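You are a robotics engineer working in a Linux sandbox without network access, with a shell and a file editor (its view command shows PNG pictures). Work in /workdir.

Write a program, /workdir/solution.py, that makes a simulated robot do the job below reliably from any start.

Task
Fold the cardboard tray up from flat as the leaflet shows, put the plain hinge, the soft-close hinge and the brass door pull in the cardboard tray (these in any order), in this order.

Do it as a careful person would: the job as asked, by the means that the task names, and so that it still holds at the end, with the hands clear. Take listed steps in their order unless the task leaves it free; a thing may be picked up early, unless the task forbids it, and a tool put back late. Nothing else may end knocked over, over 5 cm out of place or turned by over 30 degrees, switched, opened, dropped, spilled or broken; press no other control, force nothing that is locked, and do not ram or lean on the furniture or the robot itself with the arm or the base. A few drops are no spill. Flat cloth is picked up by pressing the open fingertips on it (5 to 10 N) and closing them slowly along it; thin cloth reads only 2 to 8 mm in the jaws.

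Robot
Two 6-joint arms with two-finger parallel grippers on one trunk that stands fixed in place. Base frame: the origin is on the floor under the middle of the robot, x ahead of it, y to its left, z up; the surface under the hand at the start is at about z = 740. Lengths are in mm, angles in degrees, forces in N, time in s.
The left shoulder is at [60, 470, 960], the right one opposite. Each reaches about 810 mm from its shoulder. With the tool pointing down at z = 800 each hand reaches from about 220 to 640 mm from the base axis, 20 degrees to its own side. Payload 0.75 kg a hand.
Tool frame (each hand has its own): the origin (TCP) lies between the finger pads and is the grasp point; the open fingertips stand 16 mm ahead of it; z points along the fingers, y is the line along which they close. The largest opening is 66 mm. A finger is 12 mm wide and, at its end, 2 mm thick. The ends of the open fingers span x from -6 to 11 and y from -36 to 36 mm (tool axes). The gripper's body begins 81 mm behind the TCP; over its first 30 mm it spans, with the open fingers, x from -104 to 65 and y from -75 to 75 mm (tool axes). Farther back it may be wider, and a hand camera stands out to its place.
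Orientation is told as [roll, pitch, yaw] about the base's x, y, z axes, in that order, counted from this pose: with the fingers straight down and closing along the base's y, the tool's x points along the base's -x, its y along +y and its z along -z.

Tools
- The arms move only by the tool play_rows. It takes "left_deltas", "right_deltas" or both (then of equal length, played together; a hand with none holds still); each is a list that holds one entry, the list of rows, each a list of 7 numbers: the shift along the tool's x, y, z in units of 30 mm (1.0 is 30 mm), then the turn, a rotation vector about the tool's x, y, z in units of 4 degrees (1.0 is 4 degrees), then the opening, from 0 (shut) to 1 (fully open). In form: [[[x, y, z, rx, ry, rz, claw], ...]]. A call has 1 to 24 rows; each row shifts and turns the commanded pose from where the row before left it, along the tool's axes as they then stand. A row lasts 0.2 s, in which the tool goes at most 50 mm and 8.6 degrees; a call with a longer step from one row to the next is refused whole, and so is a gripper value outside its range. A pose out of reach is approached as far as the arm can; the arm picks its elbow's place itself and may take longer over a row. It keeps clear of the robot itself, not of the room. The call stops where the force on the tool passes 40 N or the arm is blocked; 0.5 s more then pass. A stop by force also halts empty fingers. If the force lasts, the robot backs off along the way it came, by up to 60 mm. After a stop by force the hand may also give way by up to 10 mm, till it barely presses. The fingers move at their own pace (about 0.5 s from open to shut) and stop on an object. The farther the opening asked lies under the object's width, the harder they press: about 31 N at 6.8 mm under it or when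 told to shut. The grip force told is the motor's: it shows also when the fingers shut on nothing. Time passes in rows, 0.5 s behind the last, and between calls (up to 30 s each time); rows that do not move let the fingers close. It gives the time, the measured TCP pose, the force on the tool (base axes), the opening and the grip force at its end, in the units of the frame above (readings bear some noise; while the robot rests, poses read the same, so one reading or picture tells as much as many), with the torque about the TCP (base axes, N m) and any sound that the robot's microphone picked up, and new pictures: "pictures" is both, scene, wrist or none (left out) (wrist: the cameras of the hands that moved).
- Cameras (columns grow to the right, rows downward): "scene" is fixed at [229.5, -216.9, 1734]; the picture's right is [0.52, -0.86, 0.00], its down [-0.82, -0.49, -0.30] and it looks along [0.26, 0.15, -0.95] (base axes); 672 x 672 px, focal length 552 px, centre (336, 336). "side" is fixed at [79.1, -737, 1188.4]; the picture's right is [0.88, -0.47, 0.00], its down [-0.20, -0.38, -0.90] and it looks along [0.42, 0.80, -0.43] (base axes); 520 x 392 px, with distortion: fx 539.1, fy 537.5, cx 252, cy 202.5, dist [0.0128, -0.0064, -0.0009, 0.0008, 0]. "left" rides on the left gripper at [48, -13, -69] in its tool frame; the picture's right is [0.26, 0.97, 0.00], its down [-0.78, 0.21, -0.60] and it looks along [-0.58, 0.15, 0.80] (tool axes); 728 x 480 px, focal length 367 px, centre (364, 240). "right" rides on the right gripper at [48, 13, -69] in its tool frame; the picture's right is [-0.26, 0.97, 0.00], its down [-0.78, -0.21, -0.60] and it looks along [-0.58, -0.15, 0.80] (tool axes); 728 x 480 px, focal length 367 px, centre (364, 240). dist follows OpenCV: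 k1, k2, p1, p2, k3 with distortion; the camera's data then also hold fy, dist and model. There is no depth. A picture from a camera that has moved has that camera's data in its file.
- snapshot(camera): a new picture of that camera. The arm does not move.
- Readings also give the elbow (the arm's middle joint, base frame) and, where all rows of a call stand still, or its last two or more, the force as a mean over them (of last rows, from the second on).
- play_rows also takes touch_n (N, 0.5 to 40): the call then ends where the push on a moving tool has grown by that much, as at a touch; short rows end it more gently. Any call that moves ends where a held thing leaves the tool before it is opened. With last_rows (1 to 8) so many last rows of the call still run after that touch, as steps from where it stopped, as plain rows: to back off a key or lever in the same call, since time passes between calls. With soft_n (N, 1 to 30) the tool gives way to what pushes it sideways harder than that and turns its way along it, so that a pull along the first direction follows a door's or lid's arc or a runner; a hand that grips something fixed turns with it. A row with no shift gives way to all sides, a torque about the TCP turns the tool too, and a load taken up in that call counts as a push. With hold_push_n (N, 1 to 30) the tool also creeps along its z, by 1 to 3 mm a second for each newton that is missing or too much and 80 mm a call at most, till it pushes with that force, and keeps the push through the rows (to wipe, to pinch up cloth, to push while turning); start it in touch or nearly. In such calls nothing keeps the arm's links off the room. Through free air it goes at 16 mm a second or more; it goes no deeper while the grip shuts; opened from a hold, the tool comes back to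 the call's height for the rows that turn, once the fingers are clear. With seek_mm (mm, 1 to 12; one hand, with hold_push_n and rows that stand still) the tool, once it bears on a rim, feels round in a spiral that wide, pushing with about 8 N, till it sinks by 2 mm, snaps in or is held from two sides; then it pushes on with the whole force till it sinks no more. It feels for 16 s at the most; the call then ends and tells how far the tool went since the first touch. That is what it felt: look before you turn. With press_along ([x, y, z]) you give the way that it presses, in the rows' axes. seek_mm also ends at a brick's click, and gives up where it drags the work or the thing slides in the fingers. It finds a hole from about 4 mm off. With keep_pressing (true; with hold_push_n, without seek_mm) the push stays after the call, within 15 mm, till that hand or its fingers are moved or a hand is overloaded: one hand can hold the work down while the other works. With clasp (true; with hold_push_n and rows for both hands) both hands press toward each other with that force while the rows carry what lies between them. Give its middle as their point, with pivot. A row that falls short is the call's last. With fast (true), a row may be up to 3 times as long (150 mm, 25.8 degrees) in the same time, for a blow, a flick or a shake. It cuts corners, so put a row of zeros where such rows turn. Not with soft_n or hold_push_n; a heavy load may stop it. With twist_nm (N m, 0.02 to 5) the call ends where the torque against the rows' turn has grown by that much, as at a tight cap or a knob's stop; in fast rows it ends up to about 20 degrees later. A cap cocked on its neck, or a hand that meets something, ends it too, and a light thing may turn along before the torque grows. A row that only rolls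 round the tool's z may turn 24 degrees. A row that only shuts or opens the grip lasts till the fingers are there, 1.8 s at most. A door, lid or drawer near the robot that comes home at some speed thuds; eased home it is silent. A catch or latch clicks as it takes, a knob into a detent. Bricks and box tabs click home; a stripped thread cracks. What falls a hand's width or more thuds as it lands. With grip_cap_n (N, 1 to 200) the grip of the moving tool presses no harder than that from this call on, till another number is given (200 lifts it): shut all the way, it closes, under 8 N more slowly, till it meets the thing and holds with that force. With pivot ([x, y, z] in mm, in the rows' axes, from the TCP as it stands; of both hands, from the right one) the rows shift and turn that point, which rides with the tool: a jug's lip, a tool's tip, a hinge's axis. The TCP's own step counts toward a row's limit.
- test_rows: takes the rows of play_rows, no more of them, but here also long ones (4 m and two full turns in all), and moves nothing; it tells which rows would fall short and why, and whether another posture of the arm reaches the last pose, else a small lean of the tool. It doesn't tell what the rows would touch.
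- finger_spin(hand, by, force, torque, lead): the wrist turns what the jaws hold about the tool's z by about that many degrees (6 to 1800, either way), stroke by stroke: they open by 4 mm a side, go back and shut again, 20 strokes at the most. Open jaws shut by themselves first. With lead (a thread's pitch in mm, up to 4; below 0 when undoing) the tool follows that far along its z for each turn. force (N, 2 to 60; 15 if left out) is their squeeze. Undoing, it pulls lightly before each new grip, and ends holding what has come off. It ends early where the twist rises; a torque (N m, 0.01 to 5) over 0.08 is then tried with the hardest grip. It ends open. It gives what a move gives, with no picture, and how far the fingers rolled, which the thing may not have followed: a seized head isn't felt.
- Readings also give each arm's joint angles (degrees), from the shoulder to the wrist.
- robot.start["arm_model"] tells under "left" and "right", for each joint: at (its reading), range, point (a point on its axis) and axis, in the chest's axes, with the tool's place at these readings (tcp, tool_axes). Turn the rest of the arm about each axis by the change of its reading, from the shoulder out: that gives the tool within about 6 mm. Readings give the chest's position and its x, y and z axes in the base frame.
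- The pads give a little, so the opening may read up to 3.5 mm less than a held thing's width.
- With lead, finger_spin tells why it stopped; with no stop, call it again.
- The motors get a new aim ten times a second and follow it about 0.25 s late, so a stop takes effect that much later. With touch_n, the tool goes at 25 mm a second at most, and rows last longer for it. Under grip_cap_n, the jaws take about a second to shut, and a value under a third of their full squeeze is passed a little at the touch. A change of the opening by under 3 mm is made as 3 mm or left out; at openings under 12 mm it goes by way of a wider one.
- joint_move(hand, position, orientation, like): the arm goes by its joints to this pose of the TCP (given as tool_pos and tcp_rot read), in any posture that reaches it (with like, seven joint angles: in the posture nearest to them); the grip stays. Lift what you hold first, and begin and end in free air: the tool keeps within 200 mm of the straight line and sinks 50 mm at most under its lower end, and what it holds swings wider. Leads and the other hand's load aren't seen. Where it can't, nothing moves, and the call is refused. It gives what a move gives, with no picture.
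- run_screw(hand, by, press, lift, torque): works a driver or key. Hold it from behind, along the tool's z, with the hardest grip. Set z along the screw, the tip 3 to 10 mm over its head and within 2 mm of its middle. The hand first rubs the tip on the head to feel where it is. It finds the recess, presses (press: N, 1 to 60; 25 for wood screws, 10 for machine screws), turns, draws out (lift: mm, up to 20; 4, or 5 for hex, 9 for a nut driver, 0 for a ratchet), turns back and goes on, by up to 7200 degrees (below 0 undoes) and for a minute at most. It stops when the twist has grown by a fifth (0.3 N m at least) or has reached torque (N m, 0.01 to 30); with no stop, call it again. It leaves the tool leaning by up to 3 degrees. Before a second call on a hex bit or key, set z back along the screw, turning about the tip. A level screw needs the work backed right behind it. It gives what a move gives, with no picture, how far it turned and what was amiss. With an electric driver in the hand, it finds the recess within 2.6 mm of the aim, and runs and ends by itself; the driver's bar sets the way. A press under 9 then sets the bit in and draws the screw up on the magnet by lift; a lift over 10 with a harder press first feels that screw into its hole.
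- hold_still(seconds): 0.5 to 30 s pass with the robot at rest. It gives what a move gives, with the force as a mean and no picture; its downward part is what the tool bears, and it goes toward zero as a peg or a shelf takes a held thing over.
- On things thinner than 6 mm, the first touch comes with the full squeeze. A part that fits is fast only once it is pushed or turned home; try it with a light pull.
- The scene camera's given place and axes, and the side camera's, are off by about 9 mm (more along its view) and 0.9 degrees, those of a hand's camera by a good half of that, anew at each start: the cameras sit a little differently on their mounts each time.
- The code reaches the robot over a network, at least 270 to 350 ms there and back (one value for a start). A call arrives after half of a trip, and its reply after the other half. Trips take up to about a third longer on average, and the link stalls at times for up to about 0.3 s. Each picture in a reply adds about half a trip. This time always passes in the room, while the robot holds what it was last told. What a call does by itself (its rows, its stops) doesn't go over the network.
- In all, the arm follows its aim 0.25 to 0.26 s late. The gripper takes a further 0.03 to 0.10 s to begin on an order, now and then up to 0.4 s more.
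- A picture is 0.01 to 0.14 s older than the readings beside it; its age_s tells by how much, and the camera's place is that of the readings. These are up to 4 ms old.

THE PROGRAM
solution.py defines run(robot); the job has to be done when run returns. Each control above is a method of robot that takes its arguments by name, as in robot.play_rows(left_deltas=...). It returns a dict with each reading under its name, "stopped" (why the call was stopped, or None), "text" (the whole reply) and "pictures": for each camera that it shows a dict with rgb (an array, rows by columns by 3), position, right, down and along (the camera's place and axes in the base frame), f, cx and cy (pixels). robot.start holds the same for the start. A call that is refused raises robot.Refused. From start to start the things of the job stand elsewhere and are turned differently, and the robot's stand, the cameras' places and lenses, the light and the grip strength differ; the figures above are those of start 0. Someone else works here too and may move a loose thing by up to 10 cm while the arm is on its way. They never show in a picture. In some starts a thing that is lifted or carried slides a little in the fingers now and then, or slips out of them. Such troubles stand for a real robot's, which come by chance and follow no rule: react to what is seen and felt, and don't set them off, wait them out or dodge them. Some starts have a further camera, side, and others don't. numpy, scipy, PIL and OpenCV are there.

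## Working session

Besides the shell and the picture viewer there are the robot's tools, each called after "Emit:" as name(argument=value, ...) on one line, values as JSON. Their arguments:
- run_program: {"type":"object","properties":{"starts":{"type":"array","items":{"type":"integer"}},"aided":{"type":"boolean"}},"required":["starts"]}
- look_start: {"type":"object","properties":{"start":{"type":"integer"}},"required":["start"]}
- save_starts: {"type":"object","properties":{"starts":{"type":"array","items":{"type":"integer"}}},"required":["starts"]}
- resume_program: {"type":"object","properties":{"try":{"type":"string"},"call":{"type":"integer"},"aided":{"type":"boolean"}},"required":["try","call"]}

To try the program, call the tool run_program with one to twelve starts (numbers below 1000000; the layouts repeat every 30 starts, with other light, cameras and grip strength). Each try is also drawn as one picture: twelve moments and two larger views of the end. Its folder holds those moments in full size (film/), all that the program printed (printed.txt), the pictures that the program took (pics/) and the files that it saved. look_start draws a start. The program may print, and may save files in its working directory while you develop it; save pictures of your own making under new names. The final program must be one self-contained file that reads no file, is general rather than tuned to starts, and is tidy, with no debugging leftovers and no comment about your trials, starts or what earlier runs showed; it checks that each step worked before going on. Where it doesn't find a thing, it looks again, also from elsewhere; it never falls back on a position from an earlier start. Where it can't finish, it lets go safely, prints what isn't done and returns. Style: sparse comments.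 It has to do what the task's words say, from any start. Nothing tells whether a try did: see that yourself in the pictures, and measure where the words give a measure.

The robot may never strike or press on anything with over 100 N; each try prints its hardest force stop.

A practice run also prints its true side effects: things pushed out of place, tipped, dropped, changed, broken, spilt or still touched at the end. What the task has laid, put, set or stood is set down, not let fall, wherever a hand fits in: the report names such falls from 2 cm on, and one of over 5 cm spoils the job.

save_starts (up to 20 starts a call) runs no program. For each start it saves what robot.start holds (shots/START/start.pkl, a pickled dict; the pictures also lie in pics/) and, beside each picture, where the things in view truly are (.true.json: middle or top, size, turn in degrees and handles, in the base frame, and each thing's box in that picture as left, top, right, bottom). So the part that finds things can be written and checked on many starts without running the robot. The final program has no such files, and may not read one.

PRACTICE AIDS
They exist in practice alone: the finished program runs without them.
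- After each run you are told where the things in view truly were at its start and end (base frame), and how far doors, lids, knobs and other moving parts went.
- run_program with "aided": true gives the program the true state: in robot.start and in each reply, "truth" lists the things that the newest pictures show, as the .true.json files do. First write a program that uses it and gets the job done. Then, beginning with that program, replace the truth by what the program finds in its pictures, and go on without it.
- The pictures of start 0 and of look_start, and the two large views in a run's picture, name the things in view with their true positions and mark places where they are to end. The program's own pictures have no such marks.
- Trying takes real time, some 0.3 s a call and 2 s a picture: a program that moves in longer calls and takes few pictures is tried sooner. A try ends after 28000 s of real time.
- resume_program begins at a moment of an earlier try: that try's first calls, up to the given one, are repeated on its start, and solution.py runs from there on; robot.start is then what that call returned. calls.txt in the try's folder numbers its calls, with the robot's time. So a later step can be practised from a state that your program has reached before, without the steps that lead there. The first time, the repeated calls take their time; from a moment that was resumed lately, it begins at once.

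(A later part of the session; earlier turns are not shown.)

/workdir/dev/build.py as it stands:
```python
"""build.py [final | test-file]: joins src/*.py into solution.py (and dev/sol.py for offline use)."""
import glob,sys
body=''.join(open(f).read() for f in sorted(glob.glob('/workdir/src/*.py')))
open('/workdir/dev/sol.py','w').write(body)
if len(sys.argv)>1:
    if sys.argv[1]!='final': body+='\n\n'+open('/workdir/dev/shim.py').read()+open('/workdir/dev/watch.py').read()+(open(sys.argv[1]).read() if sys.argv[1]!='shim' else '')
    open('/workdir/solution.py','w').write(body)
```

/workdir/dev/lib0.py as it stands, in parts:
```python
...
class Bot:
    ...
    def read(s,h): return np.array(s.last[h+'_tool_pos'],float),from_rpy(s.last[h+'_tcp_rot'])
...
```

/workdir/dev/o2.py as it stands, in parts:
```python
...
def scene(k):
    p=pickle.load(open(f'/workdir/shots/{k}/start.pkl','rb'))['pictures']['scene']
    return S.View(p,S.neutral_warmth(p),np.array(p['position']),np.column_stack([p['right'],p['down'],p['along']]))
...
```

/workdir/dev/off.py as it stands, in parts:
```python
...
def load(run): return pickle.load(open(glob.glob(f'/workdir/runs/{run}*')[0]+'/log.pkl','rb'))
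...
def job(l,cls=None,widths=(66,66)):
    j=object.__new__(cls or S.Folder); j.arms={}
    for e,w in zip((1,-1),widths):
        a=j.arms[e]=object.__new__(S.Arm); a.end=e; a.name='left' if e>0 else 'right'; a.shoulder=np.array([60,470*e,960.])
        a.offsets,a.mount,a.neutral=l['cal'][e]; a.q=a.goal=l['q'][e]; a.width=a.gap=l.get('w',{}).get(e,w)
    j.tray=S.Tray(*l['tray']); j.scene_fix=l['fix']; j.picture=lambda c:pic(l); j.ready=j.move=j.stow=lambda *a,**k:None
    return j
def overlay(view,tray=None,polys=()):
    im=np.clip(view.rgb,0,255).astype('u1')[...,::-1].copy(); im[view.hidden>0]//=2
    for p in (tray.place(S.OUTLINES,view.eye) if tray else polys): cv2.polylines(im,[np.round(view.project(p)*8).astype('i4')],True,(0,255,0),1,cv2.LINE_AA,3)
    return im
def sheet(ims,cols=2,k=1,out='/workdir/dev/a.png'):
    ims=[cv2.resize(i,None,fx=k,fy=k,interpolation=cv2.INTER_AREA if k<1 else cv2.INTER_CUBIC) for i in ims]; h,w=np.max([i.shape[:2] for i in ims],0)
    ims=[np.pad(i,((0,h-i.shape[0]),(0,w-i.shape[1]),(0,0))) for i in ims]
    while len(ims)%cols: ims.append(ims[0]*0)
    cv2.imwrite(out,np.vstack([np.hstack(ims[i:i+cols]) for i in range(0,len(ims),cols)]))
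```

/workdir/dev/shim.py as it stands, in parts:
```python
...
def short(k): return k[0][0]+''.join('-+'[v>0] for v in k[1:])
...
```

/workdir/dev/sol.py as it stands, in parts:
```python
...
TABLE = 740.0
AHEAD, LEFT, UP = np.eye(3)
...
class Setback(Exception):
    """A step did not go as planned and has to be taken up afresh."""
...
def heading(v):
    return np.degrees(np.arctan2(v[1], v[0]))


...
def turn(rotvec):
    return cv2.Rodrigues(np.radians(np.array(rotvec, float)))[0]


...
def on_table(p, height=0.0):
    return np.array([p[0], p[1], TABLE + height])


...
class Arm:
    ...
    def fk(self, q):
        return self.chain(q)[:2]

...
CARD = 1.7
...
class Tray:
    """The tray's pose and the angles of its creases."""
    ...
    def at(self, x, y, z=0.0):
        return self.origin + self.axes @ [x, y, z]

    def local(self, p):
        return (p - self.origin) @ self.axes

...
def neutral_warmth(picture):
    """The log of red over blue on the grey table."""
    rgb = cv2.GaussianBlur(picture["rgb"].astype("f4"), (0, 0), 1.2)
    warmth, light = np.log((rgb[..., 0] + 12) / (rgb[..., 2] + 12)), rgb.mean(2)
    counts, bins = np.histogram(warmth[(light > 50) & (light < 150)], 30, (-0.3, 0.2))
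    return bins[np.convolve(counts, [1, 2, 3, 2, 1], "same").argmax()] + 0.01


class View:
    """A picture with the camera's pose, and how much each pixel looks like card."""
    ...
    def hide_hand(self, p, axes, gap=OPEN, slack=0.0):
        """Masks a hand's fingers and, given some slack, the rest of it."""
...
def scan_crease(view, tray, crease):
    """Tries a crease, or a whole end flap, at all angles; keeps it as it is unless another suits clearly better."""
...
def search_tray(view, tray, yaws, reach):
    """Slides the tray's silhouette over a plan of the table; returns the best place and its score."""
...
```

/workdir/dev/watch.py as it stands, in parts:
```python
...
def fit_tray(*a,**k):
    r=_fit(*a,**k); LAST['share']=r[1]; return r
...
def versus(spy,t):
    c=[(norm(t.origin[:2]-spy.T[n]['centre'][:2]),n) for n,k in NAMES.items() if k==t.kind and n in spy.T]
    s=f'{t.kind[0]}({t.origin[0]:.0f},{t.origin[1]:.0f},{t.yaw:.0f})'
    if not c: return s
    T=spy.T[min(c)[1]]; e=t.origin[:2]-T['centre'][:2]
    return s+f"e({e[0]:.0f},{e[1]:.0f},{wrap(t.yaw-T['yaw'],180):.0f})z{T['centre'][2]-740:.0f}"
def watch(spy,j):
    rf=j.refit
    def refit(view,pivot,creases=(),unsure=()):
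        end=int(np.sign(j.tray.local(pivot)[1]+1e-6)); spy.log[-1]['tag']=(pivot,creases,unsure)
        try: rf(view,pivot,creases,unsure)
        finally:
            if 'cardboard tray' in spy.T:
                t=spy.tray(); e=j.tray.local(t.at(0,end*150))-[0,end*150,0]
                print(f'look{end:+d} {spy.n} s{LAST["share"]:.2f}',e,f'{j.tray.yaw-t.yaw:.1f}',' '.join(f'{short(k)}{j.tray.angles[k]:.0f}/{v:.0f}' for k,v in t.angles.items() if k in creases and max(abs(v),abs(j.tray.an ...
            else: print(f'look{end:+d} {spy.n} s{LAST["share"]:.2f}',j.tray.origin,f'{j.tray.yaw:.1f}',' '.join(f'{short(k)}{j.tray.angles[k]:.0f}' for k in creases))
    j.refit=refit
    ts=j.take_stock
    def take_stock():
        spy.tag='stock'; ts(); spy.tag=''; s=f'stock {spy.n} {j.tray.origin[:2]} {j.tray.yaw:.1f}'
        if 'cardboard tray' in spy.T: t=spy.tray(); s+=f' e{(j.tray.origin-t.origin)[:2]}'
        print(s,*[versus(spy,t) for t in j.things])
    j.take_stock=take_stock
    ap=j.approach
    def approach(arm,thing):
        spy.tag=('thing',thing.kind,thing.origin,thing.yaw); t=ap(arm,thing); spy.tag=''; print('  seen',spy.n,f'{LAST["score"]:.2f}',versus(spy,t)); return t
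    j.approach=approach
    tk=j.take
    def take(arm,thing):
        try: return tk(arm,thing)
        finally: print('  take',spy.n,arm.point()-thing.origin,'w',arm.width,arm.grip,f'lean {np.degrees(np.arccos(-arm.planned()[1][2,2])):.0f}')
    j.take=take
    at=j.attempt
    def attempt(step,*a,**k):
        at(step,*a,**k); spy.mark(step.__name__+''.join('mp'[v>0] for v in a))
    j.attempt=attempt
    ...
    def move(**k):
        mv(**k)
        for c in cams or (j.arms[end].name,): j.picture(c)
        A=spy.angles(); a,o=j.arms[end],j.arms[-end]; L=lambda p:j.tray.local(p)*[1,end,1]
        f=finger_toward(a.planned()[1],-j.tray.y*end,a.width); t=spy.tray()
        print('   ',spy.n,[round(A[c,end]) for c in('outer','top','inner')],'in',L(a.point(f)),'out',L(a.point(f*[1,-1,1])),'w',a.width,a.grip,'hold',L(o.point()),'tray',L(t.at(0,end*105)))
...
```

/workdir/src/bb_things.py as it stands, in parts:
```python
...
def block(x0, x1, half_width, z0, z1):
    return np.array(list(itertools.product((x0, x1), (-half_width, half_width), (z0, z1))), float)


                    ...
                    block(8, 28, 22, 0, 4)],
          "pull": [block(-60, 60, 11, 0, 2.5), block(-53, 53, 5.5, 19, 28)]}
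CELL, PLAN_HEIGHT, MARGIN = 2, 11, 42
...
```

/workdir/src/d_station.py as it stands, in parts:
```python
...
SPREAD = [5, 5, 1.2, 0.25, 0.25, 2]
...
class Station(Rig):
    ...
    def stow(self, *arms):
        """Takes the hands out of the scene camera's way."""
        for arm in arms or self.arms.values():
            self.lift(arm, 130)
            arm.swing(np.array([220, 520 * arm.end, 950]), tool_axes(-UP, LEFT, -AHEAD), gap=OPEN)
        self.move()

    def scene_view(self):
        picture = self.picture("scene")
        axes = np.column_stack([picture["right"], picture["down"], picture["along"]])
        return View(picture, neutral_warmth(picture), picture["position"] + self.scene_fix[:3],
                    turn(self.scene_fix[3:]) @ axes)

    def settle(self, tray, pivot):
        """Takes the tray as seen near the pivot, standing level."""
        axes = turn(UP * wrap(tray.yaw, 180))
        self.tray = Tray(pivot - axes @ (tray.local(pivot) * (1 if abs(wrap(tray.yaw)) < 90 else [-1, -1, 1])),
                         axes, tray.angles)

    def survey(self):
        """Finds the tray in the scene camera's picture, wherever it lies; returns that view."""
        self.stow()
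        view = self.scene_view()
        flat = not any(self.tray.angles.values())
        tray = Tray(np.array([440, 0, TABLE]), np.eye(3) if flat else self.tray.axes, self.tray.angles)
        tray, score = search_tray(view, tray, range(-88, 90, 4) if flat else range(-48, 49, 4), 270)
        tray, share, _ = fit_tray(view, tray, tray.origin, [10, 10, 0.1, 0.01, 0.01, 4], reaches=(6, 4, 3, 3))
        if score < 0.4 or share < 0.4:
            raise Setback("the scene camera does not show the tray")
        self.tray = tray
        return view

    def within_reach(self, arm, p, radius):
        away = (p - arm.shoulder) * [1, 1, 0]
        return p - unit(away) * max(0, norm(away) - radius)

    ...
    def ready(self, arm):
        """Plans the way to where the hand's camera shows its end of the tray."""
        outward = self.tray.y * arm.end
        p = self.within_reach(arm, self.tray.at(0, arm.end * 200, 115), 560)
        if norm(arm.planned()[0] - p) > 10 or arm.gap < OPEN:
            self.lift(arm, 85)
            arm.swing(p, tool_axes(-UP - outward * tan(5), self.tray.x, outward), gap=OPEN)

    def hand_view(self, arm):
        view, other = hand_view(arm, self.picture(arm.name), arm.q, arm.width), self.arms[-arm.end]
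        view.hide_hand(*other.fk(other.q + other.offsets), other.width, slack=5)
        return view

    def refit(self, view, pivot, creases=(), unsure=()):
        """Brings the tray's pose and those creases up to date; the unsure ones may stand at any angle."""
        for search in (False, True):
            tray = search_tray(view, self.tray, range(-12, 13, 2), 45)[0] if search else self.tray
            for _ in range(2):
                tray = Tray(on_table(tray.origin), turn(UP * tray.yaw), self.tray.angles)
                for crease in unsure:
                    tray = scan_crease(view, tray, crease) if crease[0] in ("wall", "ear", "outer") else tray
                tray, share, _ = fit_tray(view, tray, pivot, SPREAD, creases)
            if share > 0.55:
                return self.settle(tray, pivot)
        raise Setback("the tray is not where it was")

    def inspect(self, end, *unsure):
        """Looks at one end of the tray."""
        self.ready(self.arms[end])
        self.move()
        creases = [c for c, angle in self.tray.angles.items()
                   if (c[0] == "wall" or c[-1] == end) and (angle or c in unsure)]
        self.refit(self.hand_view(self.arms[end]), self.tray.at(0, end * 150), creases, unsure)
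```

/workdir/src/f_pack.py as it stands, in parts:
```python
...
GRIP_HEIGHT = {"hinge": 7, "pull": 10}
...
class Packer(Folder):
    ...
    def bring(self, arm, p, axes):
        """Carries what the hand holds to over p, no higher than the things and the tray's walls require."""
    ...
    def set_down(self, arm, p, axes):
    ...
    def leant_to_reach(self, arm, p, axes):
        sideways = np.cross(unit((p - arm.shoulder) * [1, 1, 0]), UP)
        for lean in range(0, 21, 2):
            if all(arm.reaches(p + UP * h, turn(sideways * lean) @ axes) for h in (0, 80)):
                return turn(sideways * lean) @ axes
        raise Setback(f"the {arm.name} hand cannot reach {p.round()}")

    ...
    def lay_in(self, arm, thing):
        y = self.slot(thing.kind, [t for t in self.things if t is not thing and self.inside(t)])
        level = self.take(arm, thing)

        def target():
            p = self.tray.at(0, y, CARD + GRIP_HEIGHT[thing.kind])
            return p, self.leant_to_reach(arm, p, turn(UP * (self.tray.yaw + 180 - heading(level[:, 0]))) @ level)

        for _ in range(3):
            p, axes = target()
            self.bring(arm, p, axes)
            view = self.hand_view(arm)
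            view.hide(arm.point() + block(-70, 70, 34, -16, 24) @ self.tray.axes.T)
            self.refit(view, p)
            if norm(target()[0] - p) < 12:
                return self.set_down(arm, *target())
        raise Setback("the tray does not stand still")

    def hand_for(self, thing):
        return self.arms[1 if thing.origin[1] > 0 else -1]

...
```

View /workdir/dev/a.png

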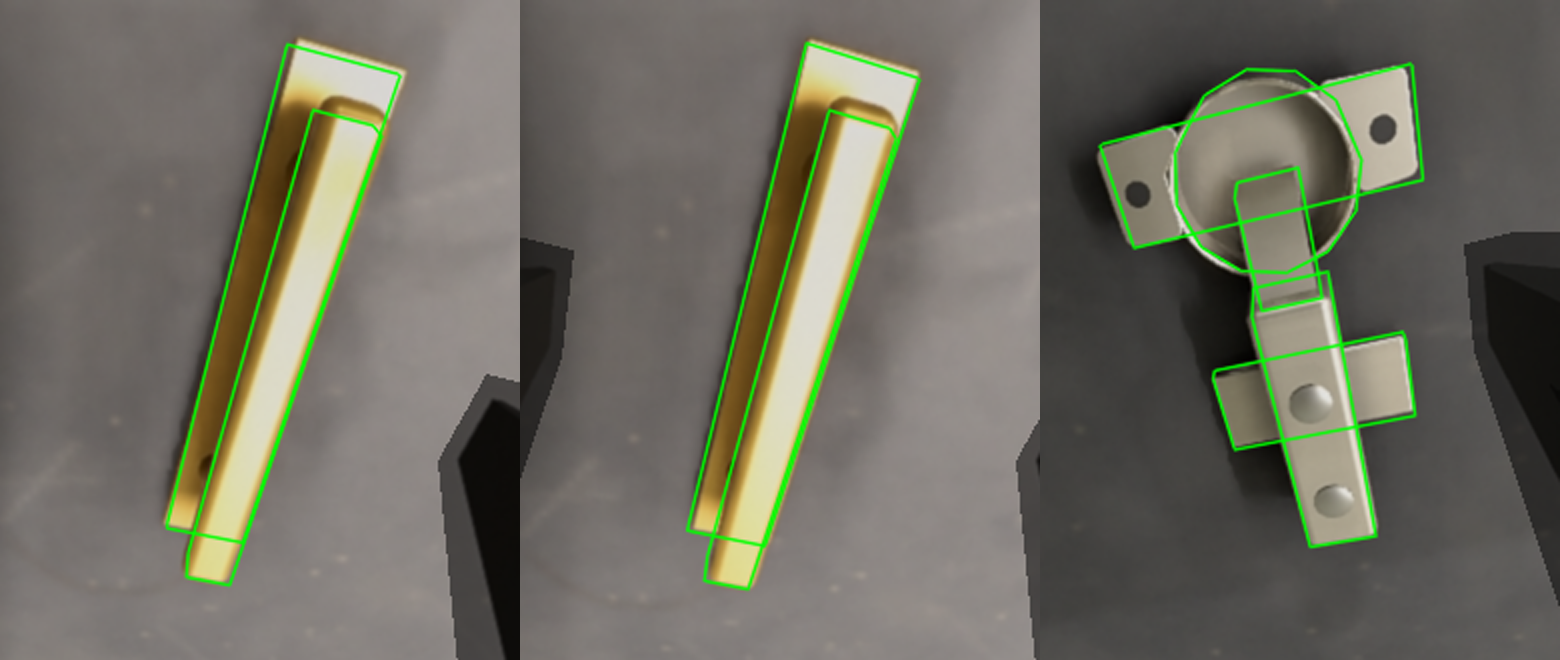

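```bash
cd /workdir; python3 - <<'E'
s=open('src/bb_things.py').read()
s=s.replace('block(-53, 53, 5.5, 19, 28)','block(-55, 55, 5.5, 19, 28)')
open('src/bb_things.py','w').write(s)
s=open('src/d_station.py').read()
a=s.index('    def survey(self):'); b=s.index('    def within_reach')
s=s[:a]+'''    def locate(self, view):
        """Finds the tray in the scene camera's view, wherever it lies."""
        flat = not any(self.tray.angles.values())
        tray = Tray(np.array([440, 0, TABLE]), np.eye(3) if flat else self.tray.axes, self.tray.angles)
        tray, score = search_tray(view, tray, range(-88, 90, 4) if flat else range(-48, 49, 4), 270)
        tray, share, _ = fit_tray(view, tray, tray.origin, [10, 10, 0.1, 0.01, 0.01, 4], reaches=(6, 4, 3, 3))
        if score < 0.35 or share < 0.4:
            raise Setback("the scene camera does not show the tray")
        self.tray = tray

    def survey(self):
        self.stow()
        view = self.scene_view()
        self.locate(view)
        return view

'''+s[b:]
a=s.index('    def refit(self')
s=s[:a]+'''    def inspect(self, end, *unsure):
        """Looks at one end of the tray and brings its pose and its creases up to date."""
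        self.ready(self.arms[end])
        self.move()
        view, pivot, angles = self.hand_view(self.arms[end]), self.tray.at(0, end * 150), self.tray.angles
        creases = [c for c in angles if (c[0] == "wall" or c[-1] == end) and (angles[c] or c in unsure)]
        for search in (False, True):
            tray = search_tray(view, self.tray, range(-12, 13, 2), 45)[0] if search else self.tray
            for _ in range(2):
                tray = Tray(on_table(tray.origin), turn(UP * tray.yaw), angles)
                for crease in unsure:
                    tray = scan_crease(view, tray, crease) if crease[0] in ("wall", "ear", "outer") else tray
                tray, share, _ = fit_tray(view, tray, pivot, SPREAD, creases)
            if share > 0.55:
                return self.settle(tray, pivot)
        raise Setback("the tray is not where it was")
'''
open('src/d_station.py','w').write(s)
s=open('src/f_pack.py').read()
a=s.index('        level = self.take(arm, thing)'); b=s.index('    def hand_for')
s=s[:a]+'''        level = self.take(arm, thing)

        def pose(y):
            p = self.tray.at(0, y, CARD + GRIP_HEIGHT[thing.kind])
            return p, self.leant_to_reach(arm, p, turn(UP * (self.tray.yaw + 180 - heading(level[:, 0]))) @ level)

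        self.bring(arm, *pose(arm.end * 270))
        view = self.scene_view()
        view.hide_hand(*arm.fk(arm.q + arm.offsets), arm.width, slack=10)
        self.locate(view)
        self.bring(arm, *pose(y))
        self.set_down(arm, *pose(y))

'''+s[b:]
open('src/f_pack.py','w').write(s)
s=open('dev/watch.py').read()
a=s.index('    rf=j.refit'); b=s.index('    ts=j.take_stock')
s=s[:a]+'''    ins=j.inspect
    def inspect(end,*u):
        spy.tag=(end,u)
        try: ins(end,*u)
        finally:
            spy.tag=''; cr=[k for k in j.tray.angles if k[0]=='wall' or k[-1]==end]
            if 'cardboard tray' in spy.T:
                t=spy.tray(); e=j.tray.local(t.at(0,end*150))-[0,end*150,0]
                print(f'look{end:+d} {spy.n} s{LAST["share"]:.2f}',e,f'{j.tray.yaw-t.yaw:.1f}',' '.join(f'{short(k)}{j.tray.angles[k]:.0f}/{t.angles[k]:.0f}' for k in cr if max(abs(t.angles[k]),abs(j.tray.angles[k]))>2))
            else: print(f'look{end:+d} {spy.n} s{LAST["share"]:.2f}',j.tray.origin,f'{j.tray.yaw:.1f}',' '.join(f'{short(k)}{j.tray.angles[k]:.0f}' for k in cr if abs(j.tray.angles[k])>2))
    j.inspect=inspect
    lc=j.locate
    def locate(v):
        try: lc(v)
        finally:
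            s=f'locate {spy.n} s{LAST["share"]:.2f} {j.tray.origin[:2]} {j.tray.yaw:.1f}'
            if 'cardboard tray' in spy.T: t=spy.tray(); s+=f' e{(j.tray.origin-t.origin)[:2]}'
            print(s)
    j.locate=locate
    ts=j.take_stock
    def take_stock():
        spy.tag='stock'; ts(); spy.tag=''; print('  stock',spy.n,*[versus(spy,t) for t in j.things])
    j.take_stock=take_stock
'''+s[s.index('    ap=j.approach'):]
open('dev/watch.py','w').write(s)
E
cd dev; python3 build.py shim
```

```text
(no output)
```

Emit:
run_program(starts=[12,24], aided=true)

```text
start 12: the program ran to its end; ended at 889 s after 308 calls; force stops 0; side effects: none; picture: runs/056_start12/film.png
truly, at the start (base frame, mm): cardboard tray middle [404.0, -126.0, 741.0], turned -103.0 degrees; plain hinge middle [360.0, -323.0, 752.0], turned -50.0 degrees; cardboard tray inside top [408.0, -127.0, 742.0], turned -103.0 degrees; soft-close hinge middle [599.0, -327.0, 754.0], turned 67.0 degrees; brass door pull middle [635.0, 371.0, 754.0], turned 81.0 degrees; cardboard tray left front ear middle [342.0, 28.0, 741.0], turned to 0.0 degrees (shut 90.0, open 0.0); cardboard tray left wall top middle [440.0, 30.0, 741.0], turned to 0.0 degrees (shut 90.0, open 0.0); cardboard tray left inner wall middle [447.0, 58.0, 741.0], turned to 0.0 degrees (shut 90.0, open 0.0); cardboard tray left outer wall middle [434.0, 3.0, 741.0], turned to 0.0 degrees (shut 90.0, open 0.0); cardboard tray right inner wall middle [361.0, -309.0, 741.0], turned to 0.0 degrees (shut 90.0, open 0.0); cardboard tray front wall middle [309.0, -104.0, 741.0], turned to 0.0 degrees (shut 90.0, open 0.0); cardboard tray right wall top middle [367.0, -282.0, 741.0], turned to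 -0.0 degrees (shut 90.0, open 0.0); cardboard tray right back ear middle [466.0, -279.0, 741.0], turned to 0.0 degrees (shut 90.0, open 0.0); cardboard tray right outer wall middle [374.0, -254.0, 741.0], turned to -0.0 degrees (shut 90.0, open 0.0); cardboard tray left back ear middle [528.0, -16.0, 741.0], turned to 0.0 degrees (shut 90.0, open 0.0); cardboard tray right front ear middle [280.0, -236.0, 741.0], turned to 0.0 degrees (shut 90.0, open 0.0)
truly, at the end (base frame, mm): cardboard tray middle [407.0, 4.0, 741.0], turned -101.0 degrees; plain hinge middle [401.0, -47.0, 752.0], turned -12.0 degrees; cardboard tray inside top [411.0, 3.0, 742.0], turned -101.0 degrees; soft-close hinge middle [416.0, 50.0, 756.0], turned -12.0 degrees; brass door pull middle [404.0, 6.0, 756.0], turned 169.0 degrees
truly, parts that move: cardboard tray left front ear turns from 90 (shut) to 0 (open) degrees: 0 at the start, -21.2 to 156.4 on the way, 89.6 at the end; cardboard tray left wall top turns from 90 (shut) to 0 (open) degrees: 0 at the start, -0.2 to 88.6 on the way, 86.9 at the end; cardboard tray left inner wall turns from 90 (shut) to 0 (open) degrees: 0 at the start, 0 to 140.8 on the way, 92.3 at the end; cardboard tray left outer wall turns from 90 (shut) to 0 (open) degrees: 0 at the start, -0.1 to 90.5 on the way, 89.5 at the end; cardboard tray right inner wall turns from 90 (shut) to 0 (open) degrees: 0 at the start, 0 to 140.4 on the way, 92.9 at the end; cardboard tray front wall turns from 90 (shut) to 0 (open) degrees: 0 at the start, 0 to 146.2 on the way, 89.3 at the end; cardboard tray right wall top turns from 90 (shut) to 0 (open) degrees: -0 at the start, -0.2 to 87.7 on the way, 86.3 at the end; cardboard tray right back ear turns from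 90 (shut) to 0 (open) degrees: 0 at the start, -16 to 156.6 on the way, 89.6 at the end
191 s0.95 [-1.4  1.2 -0.7] 0.0 w-85/88 w+84/86 e--93/93 e+-93/93
== fold_earsm: call 193
look+1 195 s0.87 [-3.6  1.8 -0.2] -0.8 w-85/87 w+85/86 e-+93/93 e++93/91
look+1 198 s0.93 [-3.9  1.5 -0.3] -0.9 w-86/87 w+85/86 e-+93/93 e++92/91 i+2/0
look+1 206 s0.90 [-0.6  1.6 -0.2] 0.1 w-86/87 w+85/86 e-+93/93 e++92/91 i+22/21
look+1 213 s0.94 [-0.5  0.7  0. ] -0.0 w-86/87 w+83/86 e-+93/93 e++92/91 o+47/47 t+7/2 i+62/66
  STOP 217 stopped in row 5 (left hand): the held thing left the tool; the commanded pose is now the measured o
  > heard: click, click
look+1 229 s0.88 [-1.6  2.3 -0. ] -0.3 w-86/87 w+85/87 e-+93/90 e++92/90 o+89/90 t+88/87 i+92/92
== close_endp: call 229
look-1 231 s0.99 [-0.7  2.  -1. ] 0.1 w-86/87 w+86/87 e--93/93 e+-93/93
look-1 234 s0.99 [-1.   2.  -0.9] -0.1 w-85/87 w+86/87 e--93/93 e+-93/93 t--2/1
look-1 242 s0.99 [-0.8  1.2 -0.7] -0.2 w-85/87 w+86/87 e--93/93 e+-93/93 i-20/19
look-1 249 s0.99 [ 0.6  3.2 -0.3] -0.2 w-86/87 w+84/87 e--93/93 e+-93/93 o-51/49 t-0/3 i-66/64
  STOP 252 stopped in row 2 (right hand): the held thing left the tool; the commanded pose is now the measured 
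  STOP 254 stopped in row 23 (right hand): the held thing left the tool; the commanded pose is now the measured
  STOP 259 stopped in row 4 (right hand): the held thing left the tool; the commanded pose is now the measured 
  > heard: click, click
look-1 267 s0.99 [ 0.8  1.5 -0.9] -0.5 w-88/89 w+87/89 e--93/90 e+-93/90 o-89/90 t-88/86 i-92/93
== close_endm: call 267
locate 269 s0.96 [407.4   1.6] -11.6 e[ 0.4 -2.4]
  stock 269 p(638,370,80)e(3,-1,-1)z14 h(376,-412,-2)e(0,-2,0)z10 h(600,-330,66)e(1,-3,-1)z14
  seen 272 0.90 p(636,366,80)e(1,-5,-1)z14
  take 275 [-1.5 -3.3  7.1] w 9.5 33.5 lean 0
locate 277 s0.97 [407.4   1.5] -11.5 e[ 0.4 -2.5]
locate 283 s0.97 [407.3   1.5] -11.6 e[ 0.3 -2.5]
  stock 283 h(376,-412,-2)e(0,-2,0)z10 p(404,4,168)e(0,-2,-1)z16 h(600,-330,66)e(1,-3,-1)z14
  seen 285 0.73 h(374,-412,0)e(-2,-2,2)z10
  take 287 [-1.3  3.9  4.3] w 16.1 33.5 lean 0
locate 289 s0.97 [407.3   1.6] -11.6 e[ 0.3 -2.4]
locate 295 s0.98 [407.3   1.6] -11.6 e[ 0.3 -2.4]
  stock 295 h(402,-48,-12)e(1,-1,0)z12 p(406,4,168)e(2,-2,-1)z16 h(600,-330,66)e(1,-3,-1)z14
  seen 298 0.79 h(598,-330,66)e(-1,-3,-1)z14
  take 300 [-1.   1.2  4.2] w 16.5 32.9 lean 0
locate 302 s0.97 [407.3   1.4] -11.6 e[ 0.3 -2.6]
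locate 308 s0.96 [407.2   1.4] -11.6 e[ 0.2 -2.6]
  stock 308 h(402,-48,-12)e(1,-1,0)z12 h(418,50,-10)e(2,0,2)z16 p(404,4,168)e(0,-2,-1)z16
== pack: call 308
DONE 308

start 24: the program ran to its end; ended at 358 s after 133 calls; force stops 0; side effects: none; picture: runs/056_start24/film.png
truly, at the start (base frame, mm): cardboard tray middle [489.0, -72.0, 741.0], turned -92.0 degrees; plain hinge middle [467.0, -331.0, 750.0], turned 129.0 degrees; cardboard tray inside top [493.0, -73.0, 742.0], turned -92.0 degrees; soft-close hinge middle [722.0, -201.0, 754.0], turned 41.0 degrees; brass door pull middle [439.0, 322.0, 754.0], turned -58.0 degrees; cardboard tray left front ear middle [399.0, 66.0, 741.0], turned to 0.0 degrees (shut 90.0, open 0.0); cardboard tray left wall top middle [496.0, 88.0, 741.0], turned to 0.0 degrees (shut 90.0, open 0.0); cardboard tray left outer wall middle [495.0, 59.0, 741.0], turned to 0.0 degrees (shut 90.0, open 0.0); cardboard tray left inner wall middle [497.0, 116.0, 741.0], turned to 0.0 degrees (shut 90.0, open 0.0); cardboard tray front wall middle [392.0, -69.0, 741.0], turned to 0.0 degrees (shut 90.0, open 0.0); cardboard tray right front ear middle [389.0, -204.0, 741.0], turned to 0.0 degrees (shut 90.0, open 0.0); cardboard tray right outer wall middle [484.0, -204.0, 741.0], turned to 0.0 degrees (shut 90.0, open 0.0); cardboard tray right wall top middle [483.0, -233.0, 741.0], turned to 0.0 degrees (shut 90.0, open 0.0); cardboard tray right inner wall middle [482.0, -260.0, 741.0], turned to 0.0 degrees (shut 90.0, open 0.0); cardboard tray left back ear middle [590.0, 59.0, 741.0], turned to 0.0 degrees (shut 90.0, open 0.0); cardboard tray right back ear middle [580.0, -211.0, 741.0], turned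 to 0.0 degrees (shut 90.0, open 0.0)
truly, at the end (base frame, mm): cardboard tray middle [402.0, 6.0, 741.0], turned -100.0 degrees; plain hinge middle [440.0, -367.0, 750.0], turned 129.0 degrees; cardboard tray inside top [406.0, 6.0, 742.0], turned -100.0 degrees; soft-close hinge middle [722.0, -201.0, 754.0], turned 41.0 degrees; brass door pull middle [477.0, 356.0, 754.0], turned -58.0 degrees; cardboard tray left inner wall middle [433.0, 192.0, 741.0], turned to -0.0 degrees (shut 90.0, open 0.0); cardboard tray left wall top middle [428.0, 165.0, 741.0], turned to 0.4 degrees (shut 90.0, open 0.0); cardboard tray left outer wall middle [424.0, 137.0, 741.0], turned to 0.0 degrees (shut 90.0, open 0.0); cardboard tray right outer wall middle [380.0, -124.0, 741.0], turned to 0.0 degrees (shut 90.0, open 0.0); cardboard tray right back ear middle [471.0, -142.0, 754.0], turned to 7.7 degrees (shut 90.0, open 0.0); cardboard tray right wall top middle [375.0, -152.0, 741.0], turned to 0.4 degrees (shut 90.0, open 0.0); cardboard tray left back ear middle [517.0, 124.0, 750.0], turned to 0.1 degrees (shut 90.0, open 0.0); cardboard tray right inner wall middle [371.0, -179.0, 741.0], turned to -0.0 degrees (shut 90.0, open 0.0); cardboard tray left front ear middle [330.0, 156.0, 741.0], turned to 0.0 degrees (shut 90.0, open 0.0); cardboard tray back wall middle [496.0, -9.0, 750.0], turned to 20.8 degrees (shut 90.0, open 0.0); cardboard tray right front ear middle [285.0, -111.0, 741.0], turned to 0.0 degrees (shut 90.0, open 0.0)
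truly, parts that move: cardboard tray left front ear turns from 90 (shut) to 0 (open) degrees: 0 at the start, 0 to 0 on the way, 0 at the end; cardboard tray left wall top turns from 90 (shut) to 0 (open) degrees: 0 at the start, 0 to 0.5 on the way, 0.4 at the end; cardboard tray left outer wall turns from 90 (shut) to 0 (open) degrees: 0 at the start, 0 to 0 on the way, 0 at the end; cardboard tray left inner wall turns from 90 (shut) to 0 (open) degrees: 0 at the start, 0 to 0 on the way, -0 at the end; cardboard tray front wall turns from 90 (shut) to 0 (open) degrees: 0 at the start, 0 to 0.1 on the way, 0.1 at the end; cardboard tray right front ear turns from 90 (shut) to 0 (open) degrees: 0 at the start, 0 to 0 on the way, 0 at the end; cardboard tray right outer wall turns from 90 (shut) to 0 (open) degrees: 0 at the start, 0 to 0.1 on the way, 0 at the end; cardboard tray right wall top turns from 90 (shut) to 0 (open) degrees: 0 at the start, 0 to 0.4 on the way, 0.4 at the end
,318,122)e(1,-4,0)z14 h(466,-334,128)e(-1,-3,-1)z10 h(722,-204,42)e(0,-3,1)z14
  seen 44 0.90 p(440,318,122)e(1,-4,0)z14
  take 46 [-0.6 -3.8  8.3] w 9.9 25.3 lean 0
locate 51 s1.00 [488.5 -75.3] -2.4 e[-0.5 -3.3]
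  stock 51 p(476,354,122)e(-1,-2,0)z14 h(466,-334,128)e(-1,-3,-1)z10 h(720,-204,40)e(-2,-3,-1)z14
  seen 53 0.68 h(468,-334,128)e(1,-3,-1)z10
  take 55 [0.1 0.3 4.3] w 16.1 25.1 lean 0
locate 60 s1.00 [488.5 -75.3] -2.4 e[-0.5 -3.3]
  stock 60 p(476,354,122)e(-1,-2,0)z14 h(438,-370,128)e(-2,-3,-1)z10 h(722,-204,42)e(0,-3,1)z14
locate 68 s0.89 [405.6   3.1] -8.4 e[-0.4 -2.9]
  stock 68 p(476,354,122)e(-1,-2,0)z14 h(438,-370,128)e(-2,-3,-1)z10 h(720,-204,40)e(-2,-3,-1)z14
== make_room: call 68
look+1 70 s0.74 [-1.4  2.8  0.2] -0.3 w-90/0 e-+6/0
look+1 73 s0.80 [-1.3  2.9 -0.1] -0.3 w-89/0 e-+6/0
== start_wallmp: call 75
look-1 77 s0.70 [1.7 3.2 0.2] -0.3 w-89/0
look-1 80 s0.61 [1.3 3.  0.4] -0.2 w-89/0
look-1 88 s0.63 [0.2 2.8 0.1] -0.2 w-89/0 e+-18/19
look-1 99 s0.64 [0.5 3.3 0.2] -0.0 w-80/0 w+29/28 e+-19/20
look-1 103 s0.68 [0.1 2.8 0.2] 0.1 w-74/0 w+22/21 e+-6/8
== start_wallpm: call 105
look+1 107 s0.53 [-1.7  3.5  0.2] 0.1 w-74/0 w+22/21 e-+6/0
raise_wall: the tray is not where it was
locate 110 s0.69 [401.7   3.5] -9.7 e[-0.3 -2.5]
  stock 110 p(476,354,122)e(-1,-2,0)z14 h(438,-370,128)e(-2,-3,-1)z10 h(722,-204,42)e(0,-3,1)z14
look+1 112 s0.52 [ 0.7  2.6 -0. ] 0.3 w-74/0 w+22/21 e-+6/0
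raise_wall: the tray is not where it was
locate 115 s0.69 [401.7   3.4] -9.7 e[-0.3 -2.6]
  stock 115 p(476,354,122)e(-1,-2,0)z14 h(438,-370,128)e(-2,-3,-1)z10 h(720,-204,40)e(-2,-3,-1)z14
look+1 117 s0.51 [ 0.7  2.6 -0. ] 0.3 w-74/0 w+22/21 e-+6/0
raise_wall: the tray is not where it was
locate 120 s0.69 [401.7   3.4] -9.7 e[-0.3 -2.6]
  stock 120 p(476,354,122)e(-1,-2,0)z14 h(438,-370,128)e(-2,-3,-1)z10 h(722,-204,42)e(0,-3,1)z14
look+1 122 s0.51 [ 0.7  2.6 -0. ] 0.3 w-74/0 w+22/21 e-+6/0
raise_wall: the tray is not where it was
locate 125 s0.69 [401.7   3.5] -9.7 e[-0.3 -2.5]
  stock 125 p(476,354,122)e(-1,-2,0)z14 h(438,-370,128)e(-2,-3,-1)z10 h(720,-204,40)e(-2,-3,-1)z14
look+1 127 s0.52 [ 0.7  2.6 -0. ] 0.3 w-74/0 w+22/21 e-+6/0
raise_wall: the tray is not where it was
locate 130 s0.69 [401.7   3.5] -9.7 e[-0.3 -2.5]
  stock 130 p(476,354,122)e(-1,-2,0)z14 h(438,-370,128)e(-2,-3,-1)z10 h(720,-204,40)e(-2,-3,-1)z14
look+1 132 s0.51 [ 0.7  2.6 -0. ] 0.3 w-74/0 w+22/21 e-+6/0
raise_wall: the tray is not where it was
GIVEUP raise_wall failed again and again
```

```bash
cd /workdir/dev; python3 - <<'E'
from off import *
L={l['n']:l for l in load('056_start24')}; ims=[]
for n in (70,77,107,68):
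    l=L[n]; j=job(l,S.Job)
    v=j.scene_view() if l['cam']=='scene' else j.hand_view(j.arms[1 if l['cam']=='left' else -1])
    im=overlay(v,j.tray); cv2.putText(im,str(n),(5,20),0,.7,(0,255,255),2); ims.append(im[-480:])
    if n==70: ims.append(np.dstack([v.card*255]*3).astype('u1'))
sheet(ims[:4],2,.8)
E
```

```text
(no output)
```

View /workdir/runs/056_start12/film.png

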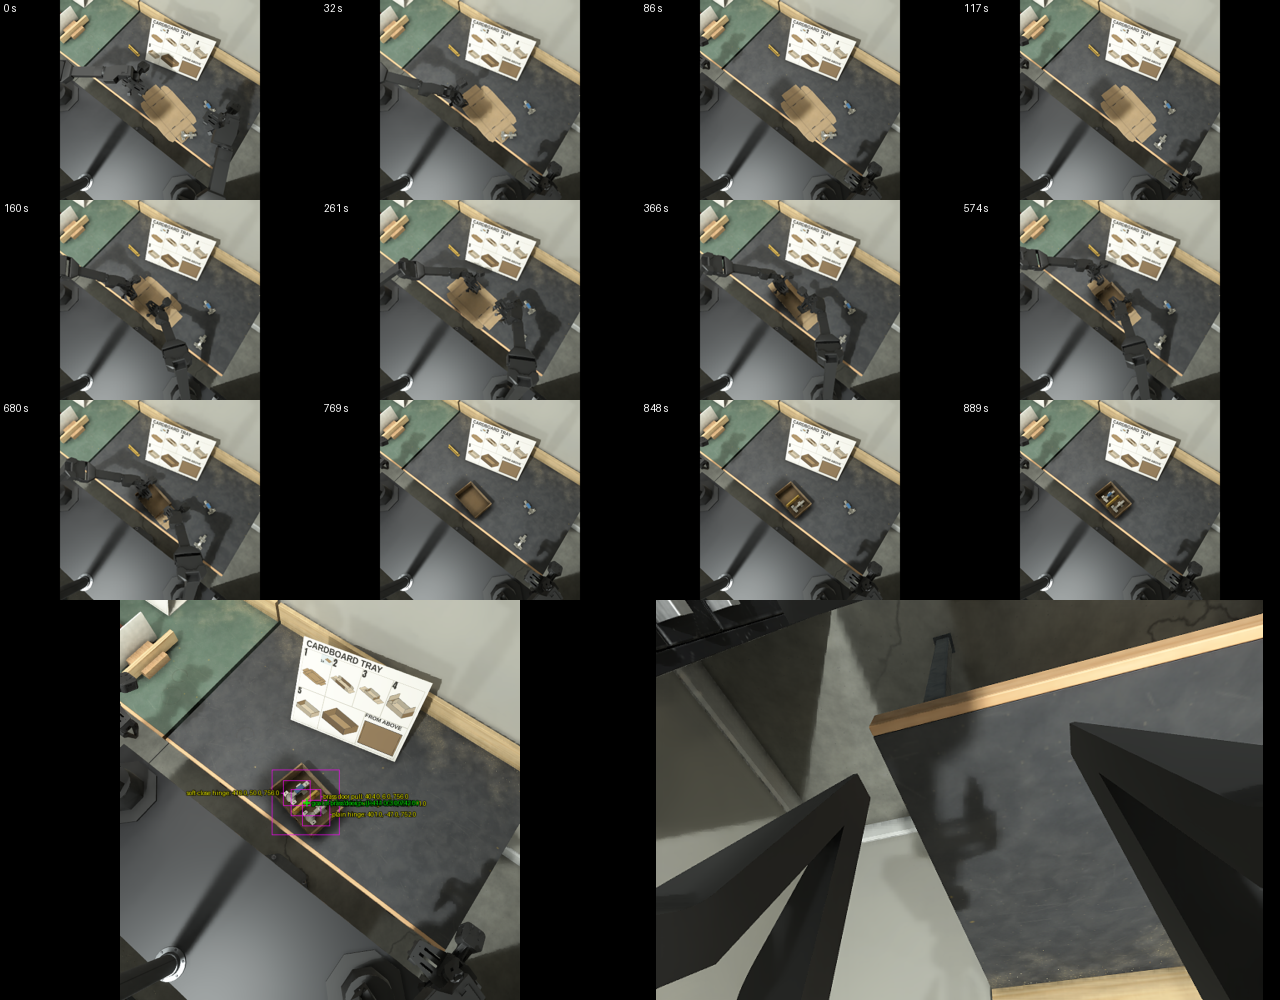

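View /workdir/dev/a.png

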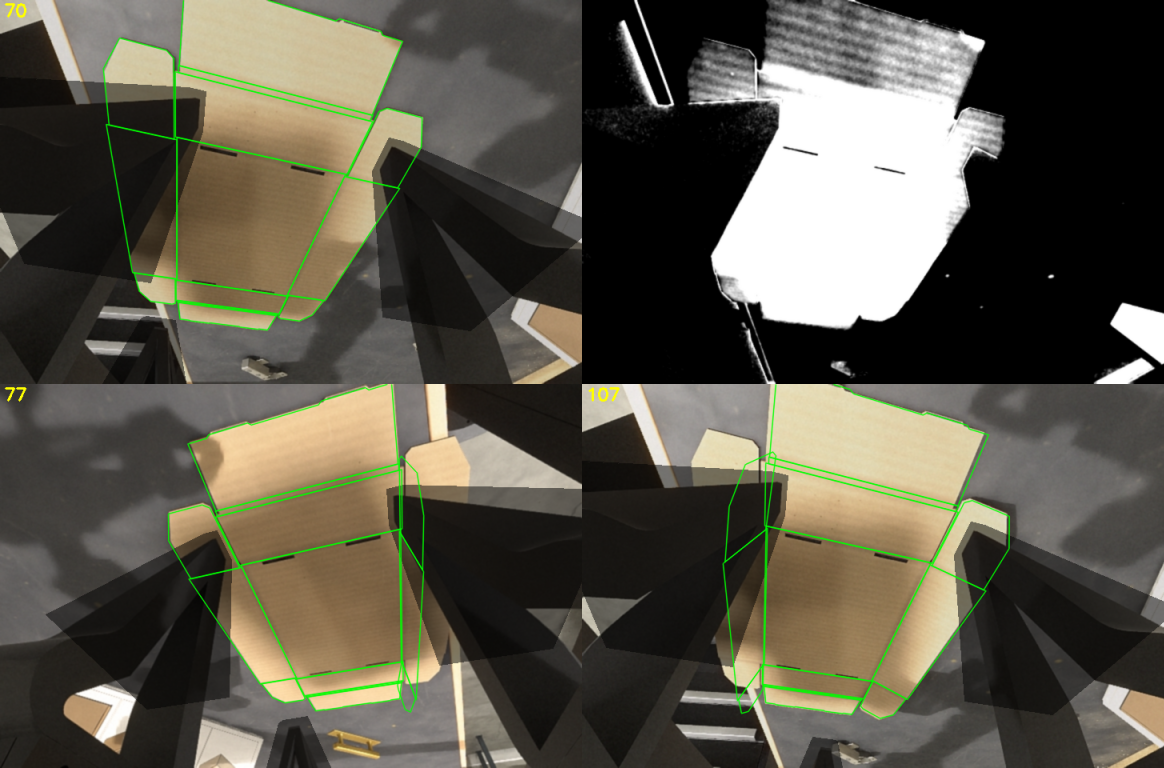

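```bash
cd /workdir/dev; python3 - <<'E'
from off import *
L={l['n']:l for l in load('056_start24')}
l=L[70]; j=job(l,S.Job); v=j.hand_view(j.arms[1]); print('neutral',v.neutral,'max',np.percentile(v.rgb.reshape(-1,3),99.9,axis=0))
for name,(x,y) in dict(flap=(330,50),ear=(170,90),ear2=(505,150),mid=(330,160),floor=(320,280),table=(600,60),table2=(130,20),trim=(65,60),finger=(60,200),leaf=(660,400),floorroom=(20,60)).items():
    c=v.rgb[y-2:y+3,x-2:x+3].mean((0,1)); print(name,c,round(np.log((c[0]+12)/(c[2]+12))-v.neutral,2),round(np.log((c[1]+12)/(c[2]+12)),2))
import pickle
for k in range(50):
    P=pickle.load(open(f'/workdir/shots/{k}/start.pkl','rb'))['pictures']; s=f'{k}'
    for c in ('scene','left','right'):
        p=P[c]; v=S.View(p,S.neutral_warmth(p)); Lg=np.log(v.rgb+12); w=Lg[...,0]-Lg[...,2]-v.neutral; top=np.percentile(v.rgb[...,0],99.9)
        m=cv2.erode(((v.rgb[...,0]>.95*top)&(w>.05)).astype('u1'),np.ones((7,7)))>0
        s+=f' | {v.neutral:5.2f} {top:3.0f} '+(f'{m.sum():6d} {np.percentile(w[m],5):.2f} {np.median(w[m]):.2f}' if m.sum()>1500 else ' '*16)
    if len(s.replace(' ',''))>40: print(s)
E
```

```text
neutral 0.043333337 max [217.7 214.  210.1]
flap [206.2 197.4 162.1] 0.18 0.18
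ear [210.8 199.7 164.8] 0.19 0.18
ear2 [202.9 191.  154.8] 0.21 0.2
mid [178.6 148.4 109.9] 0.4 0.27
floor [130.1 106.3  73.5] 0.46 0.32
table [82.8 80.4 78.3] 0.01 0.02
table2 [144.8 141.1 139.7] -0.01 0.01
trim [73.5 59.9 44.9] 0.36 0.23
finger [41.5 38.1 31.8] 0.16 0.13
leaf [172.9 167.2 159.4] 0.03 0.04
floorroom [29.8 25.6 21.2] 0.19 0.12
0 | -0.11 244   5338 0.07 0.07 | -0.04 254  10915 0.06 0.07 | -0.04 255   4652 0.05 0.06
2 | -0.04 255   1769 0.34 0.39 | -0.06 255  18544 0.05 0.06 |  0.01 239   1831 0.23 0.30
3 |  0.03 255   3778 0.10 0.31 |  0.04 255  13456 0.10 0.21 | -0.04 239                 
4 | -0.01 255  11149 0.07 0.30 | -0.01 245                  | -0.07 254  13780 0.06 0.07
5 |  0.03 255  10844 0.28 0.32 |  0.01 221   9765 0.05 0.06 | -0.01 255                 
6 | -0.07 255  13601 0.07 0.07 | -0.07 255  19738 0.07 0.07 |  0.01 255  20587 0.08 0.22
10 | -0.04 243   7654 0.06 0.06 | -0.04 249  14322 0.05 0.06 | -0.06 255  12429 0.06 0.06
11 | -0.06 250   8112 0.06 0.07 | -0.02 255   1719 0.05 0.06 | -0.06 253  11238 0.07 0.07
13 | -0.04 255   5589 0.06 0.19 | -0.06 232                  | -0.01 228   8851 0.25 0.27
14 | -0.06 255  14294 0.05 0.06 | -0.06 229   4725 0.06 0.07 | -0.06 238   5598 0.32 0.34
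15 |  0.11 255  19227 0.12 0.23 |  0.11 255   5554 0.28 0.36 |  0.08 254                 
16 |  0.01 255                  | -0.06 250                  | -0.07 255  15013 0.07 0.34
17 | -0.06 255  18465 0.06 0.06 | -0.04 236  11352 0.08 0.08 | -0.06 248  14077 0.08 0.08
19 |  0.06 255                  |  0.04 255   2656 0.06 0.06 |  0.11 255  16356 0.06 0.07
22 | -0.02 255   2771 0.23 0.36 | -0.01 239  13102 0.07 0.07 | -0.11 249   5861 0.06 0.07
23 | -0.02 247                  | -0.04 252                  | -0.04 255  22727 0.06 0.20
24 |  0.04 255   2852 0.05 0.32 |  0.04 217                  |  0.04 255  29746 0.07 0.30
29 |  0.01 242                  |  0.06 255   1671 0.30 0.33 |  0.09 255   5105 0.13 0.24
30 | -0.01 255                  |  0.09 250                  | -0.01 255  15823 0.33 0.38
31 | -0.11 238  11906 0.05 0.06 | -0.04 236                  | -0.04 218   8802 0.06 0.06
32 |  0.08 255                  |  0.09 255   1646 0.06 0.08 |  0.09 255   3532 0.28 0.33
33 | -0.11 239   5410 0.08 0.09 | -0.11 244  11294 0.07 0.08 | -0.07 255  13037 0.07 0.07
35 | -0.06 230                  |  0.01 255  10448 0.05 0.06 | -0.04 255                 
36 |  0.03 255   4400 0.06 0.07 |  0.01 246   1759 0.31 0.34 | -0.04 251   2432 0.20 0.26
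37 |  0.08 252                  |  0.09 255   4554 0.21 0.37 | -0.01 255   3062 0.31 0.36
39 | -0.09 255  10161 0.09 0.09 | -0.09 255   9785 0.09 0.09 | -0.09 255  10935 0.09 0.09
40 | -0.01 255   3717 0.11 0.38 | -0.06 248                  | -0.04 252   1528 0.26 0.29
41 | -0.06 232   2940 0.05 0.06 |  0.04 232                  | -0.02 255   5044 0.23 0.29
44 | -0.11 247   3024 0.05 0.06 |  0.03 255                  | -0.02 255  15096 0.30 0.36
45 |  0.04 248                  |  0.06 255   3819 0.27 0.32 |  0.03 255  16421 0.23 0.31
46 | -0.02 248                  | -0.11 255  15020 0.08 0.11 | -0.04 255   6228 0.05 0.05
47 |  0.13 255  22411 0.15 0.25 |  0.06 247                  |  0.11 255  15483 0.27 0.34
```

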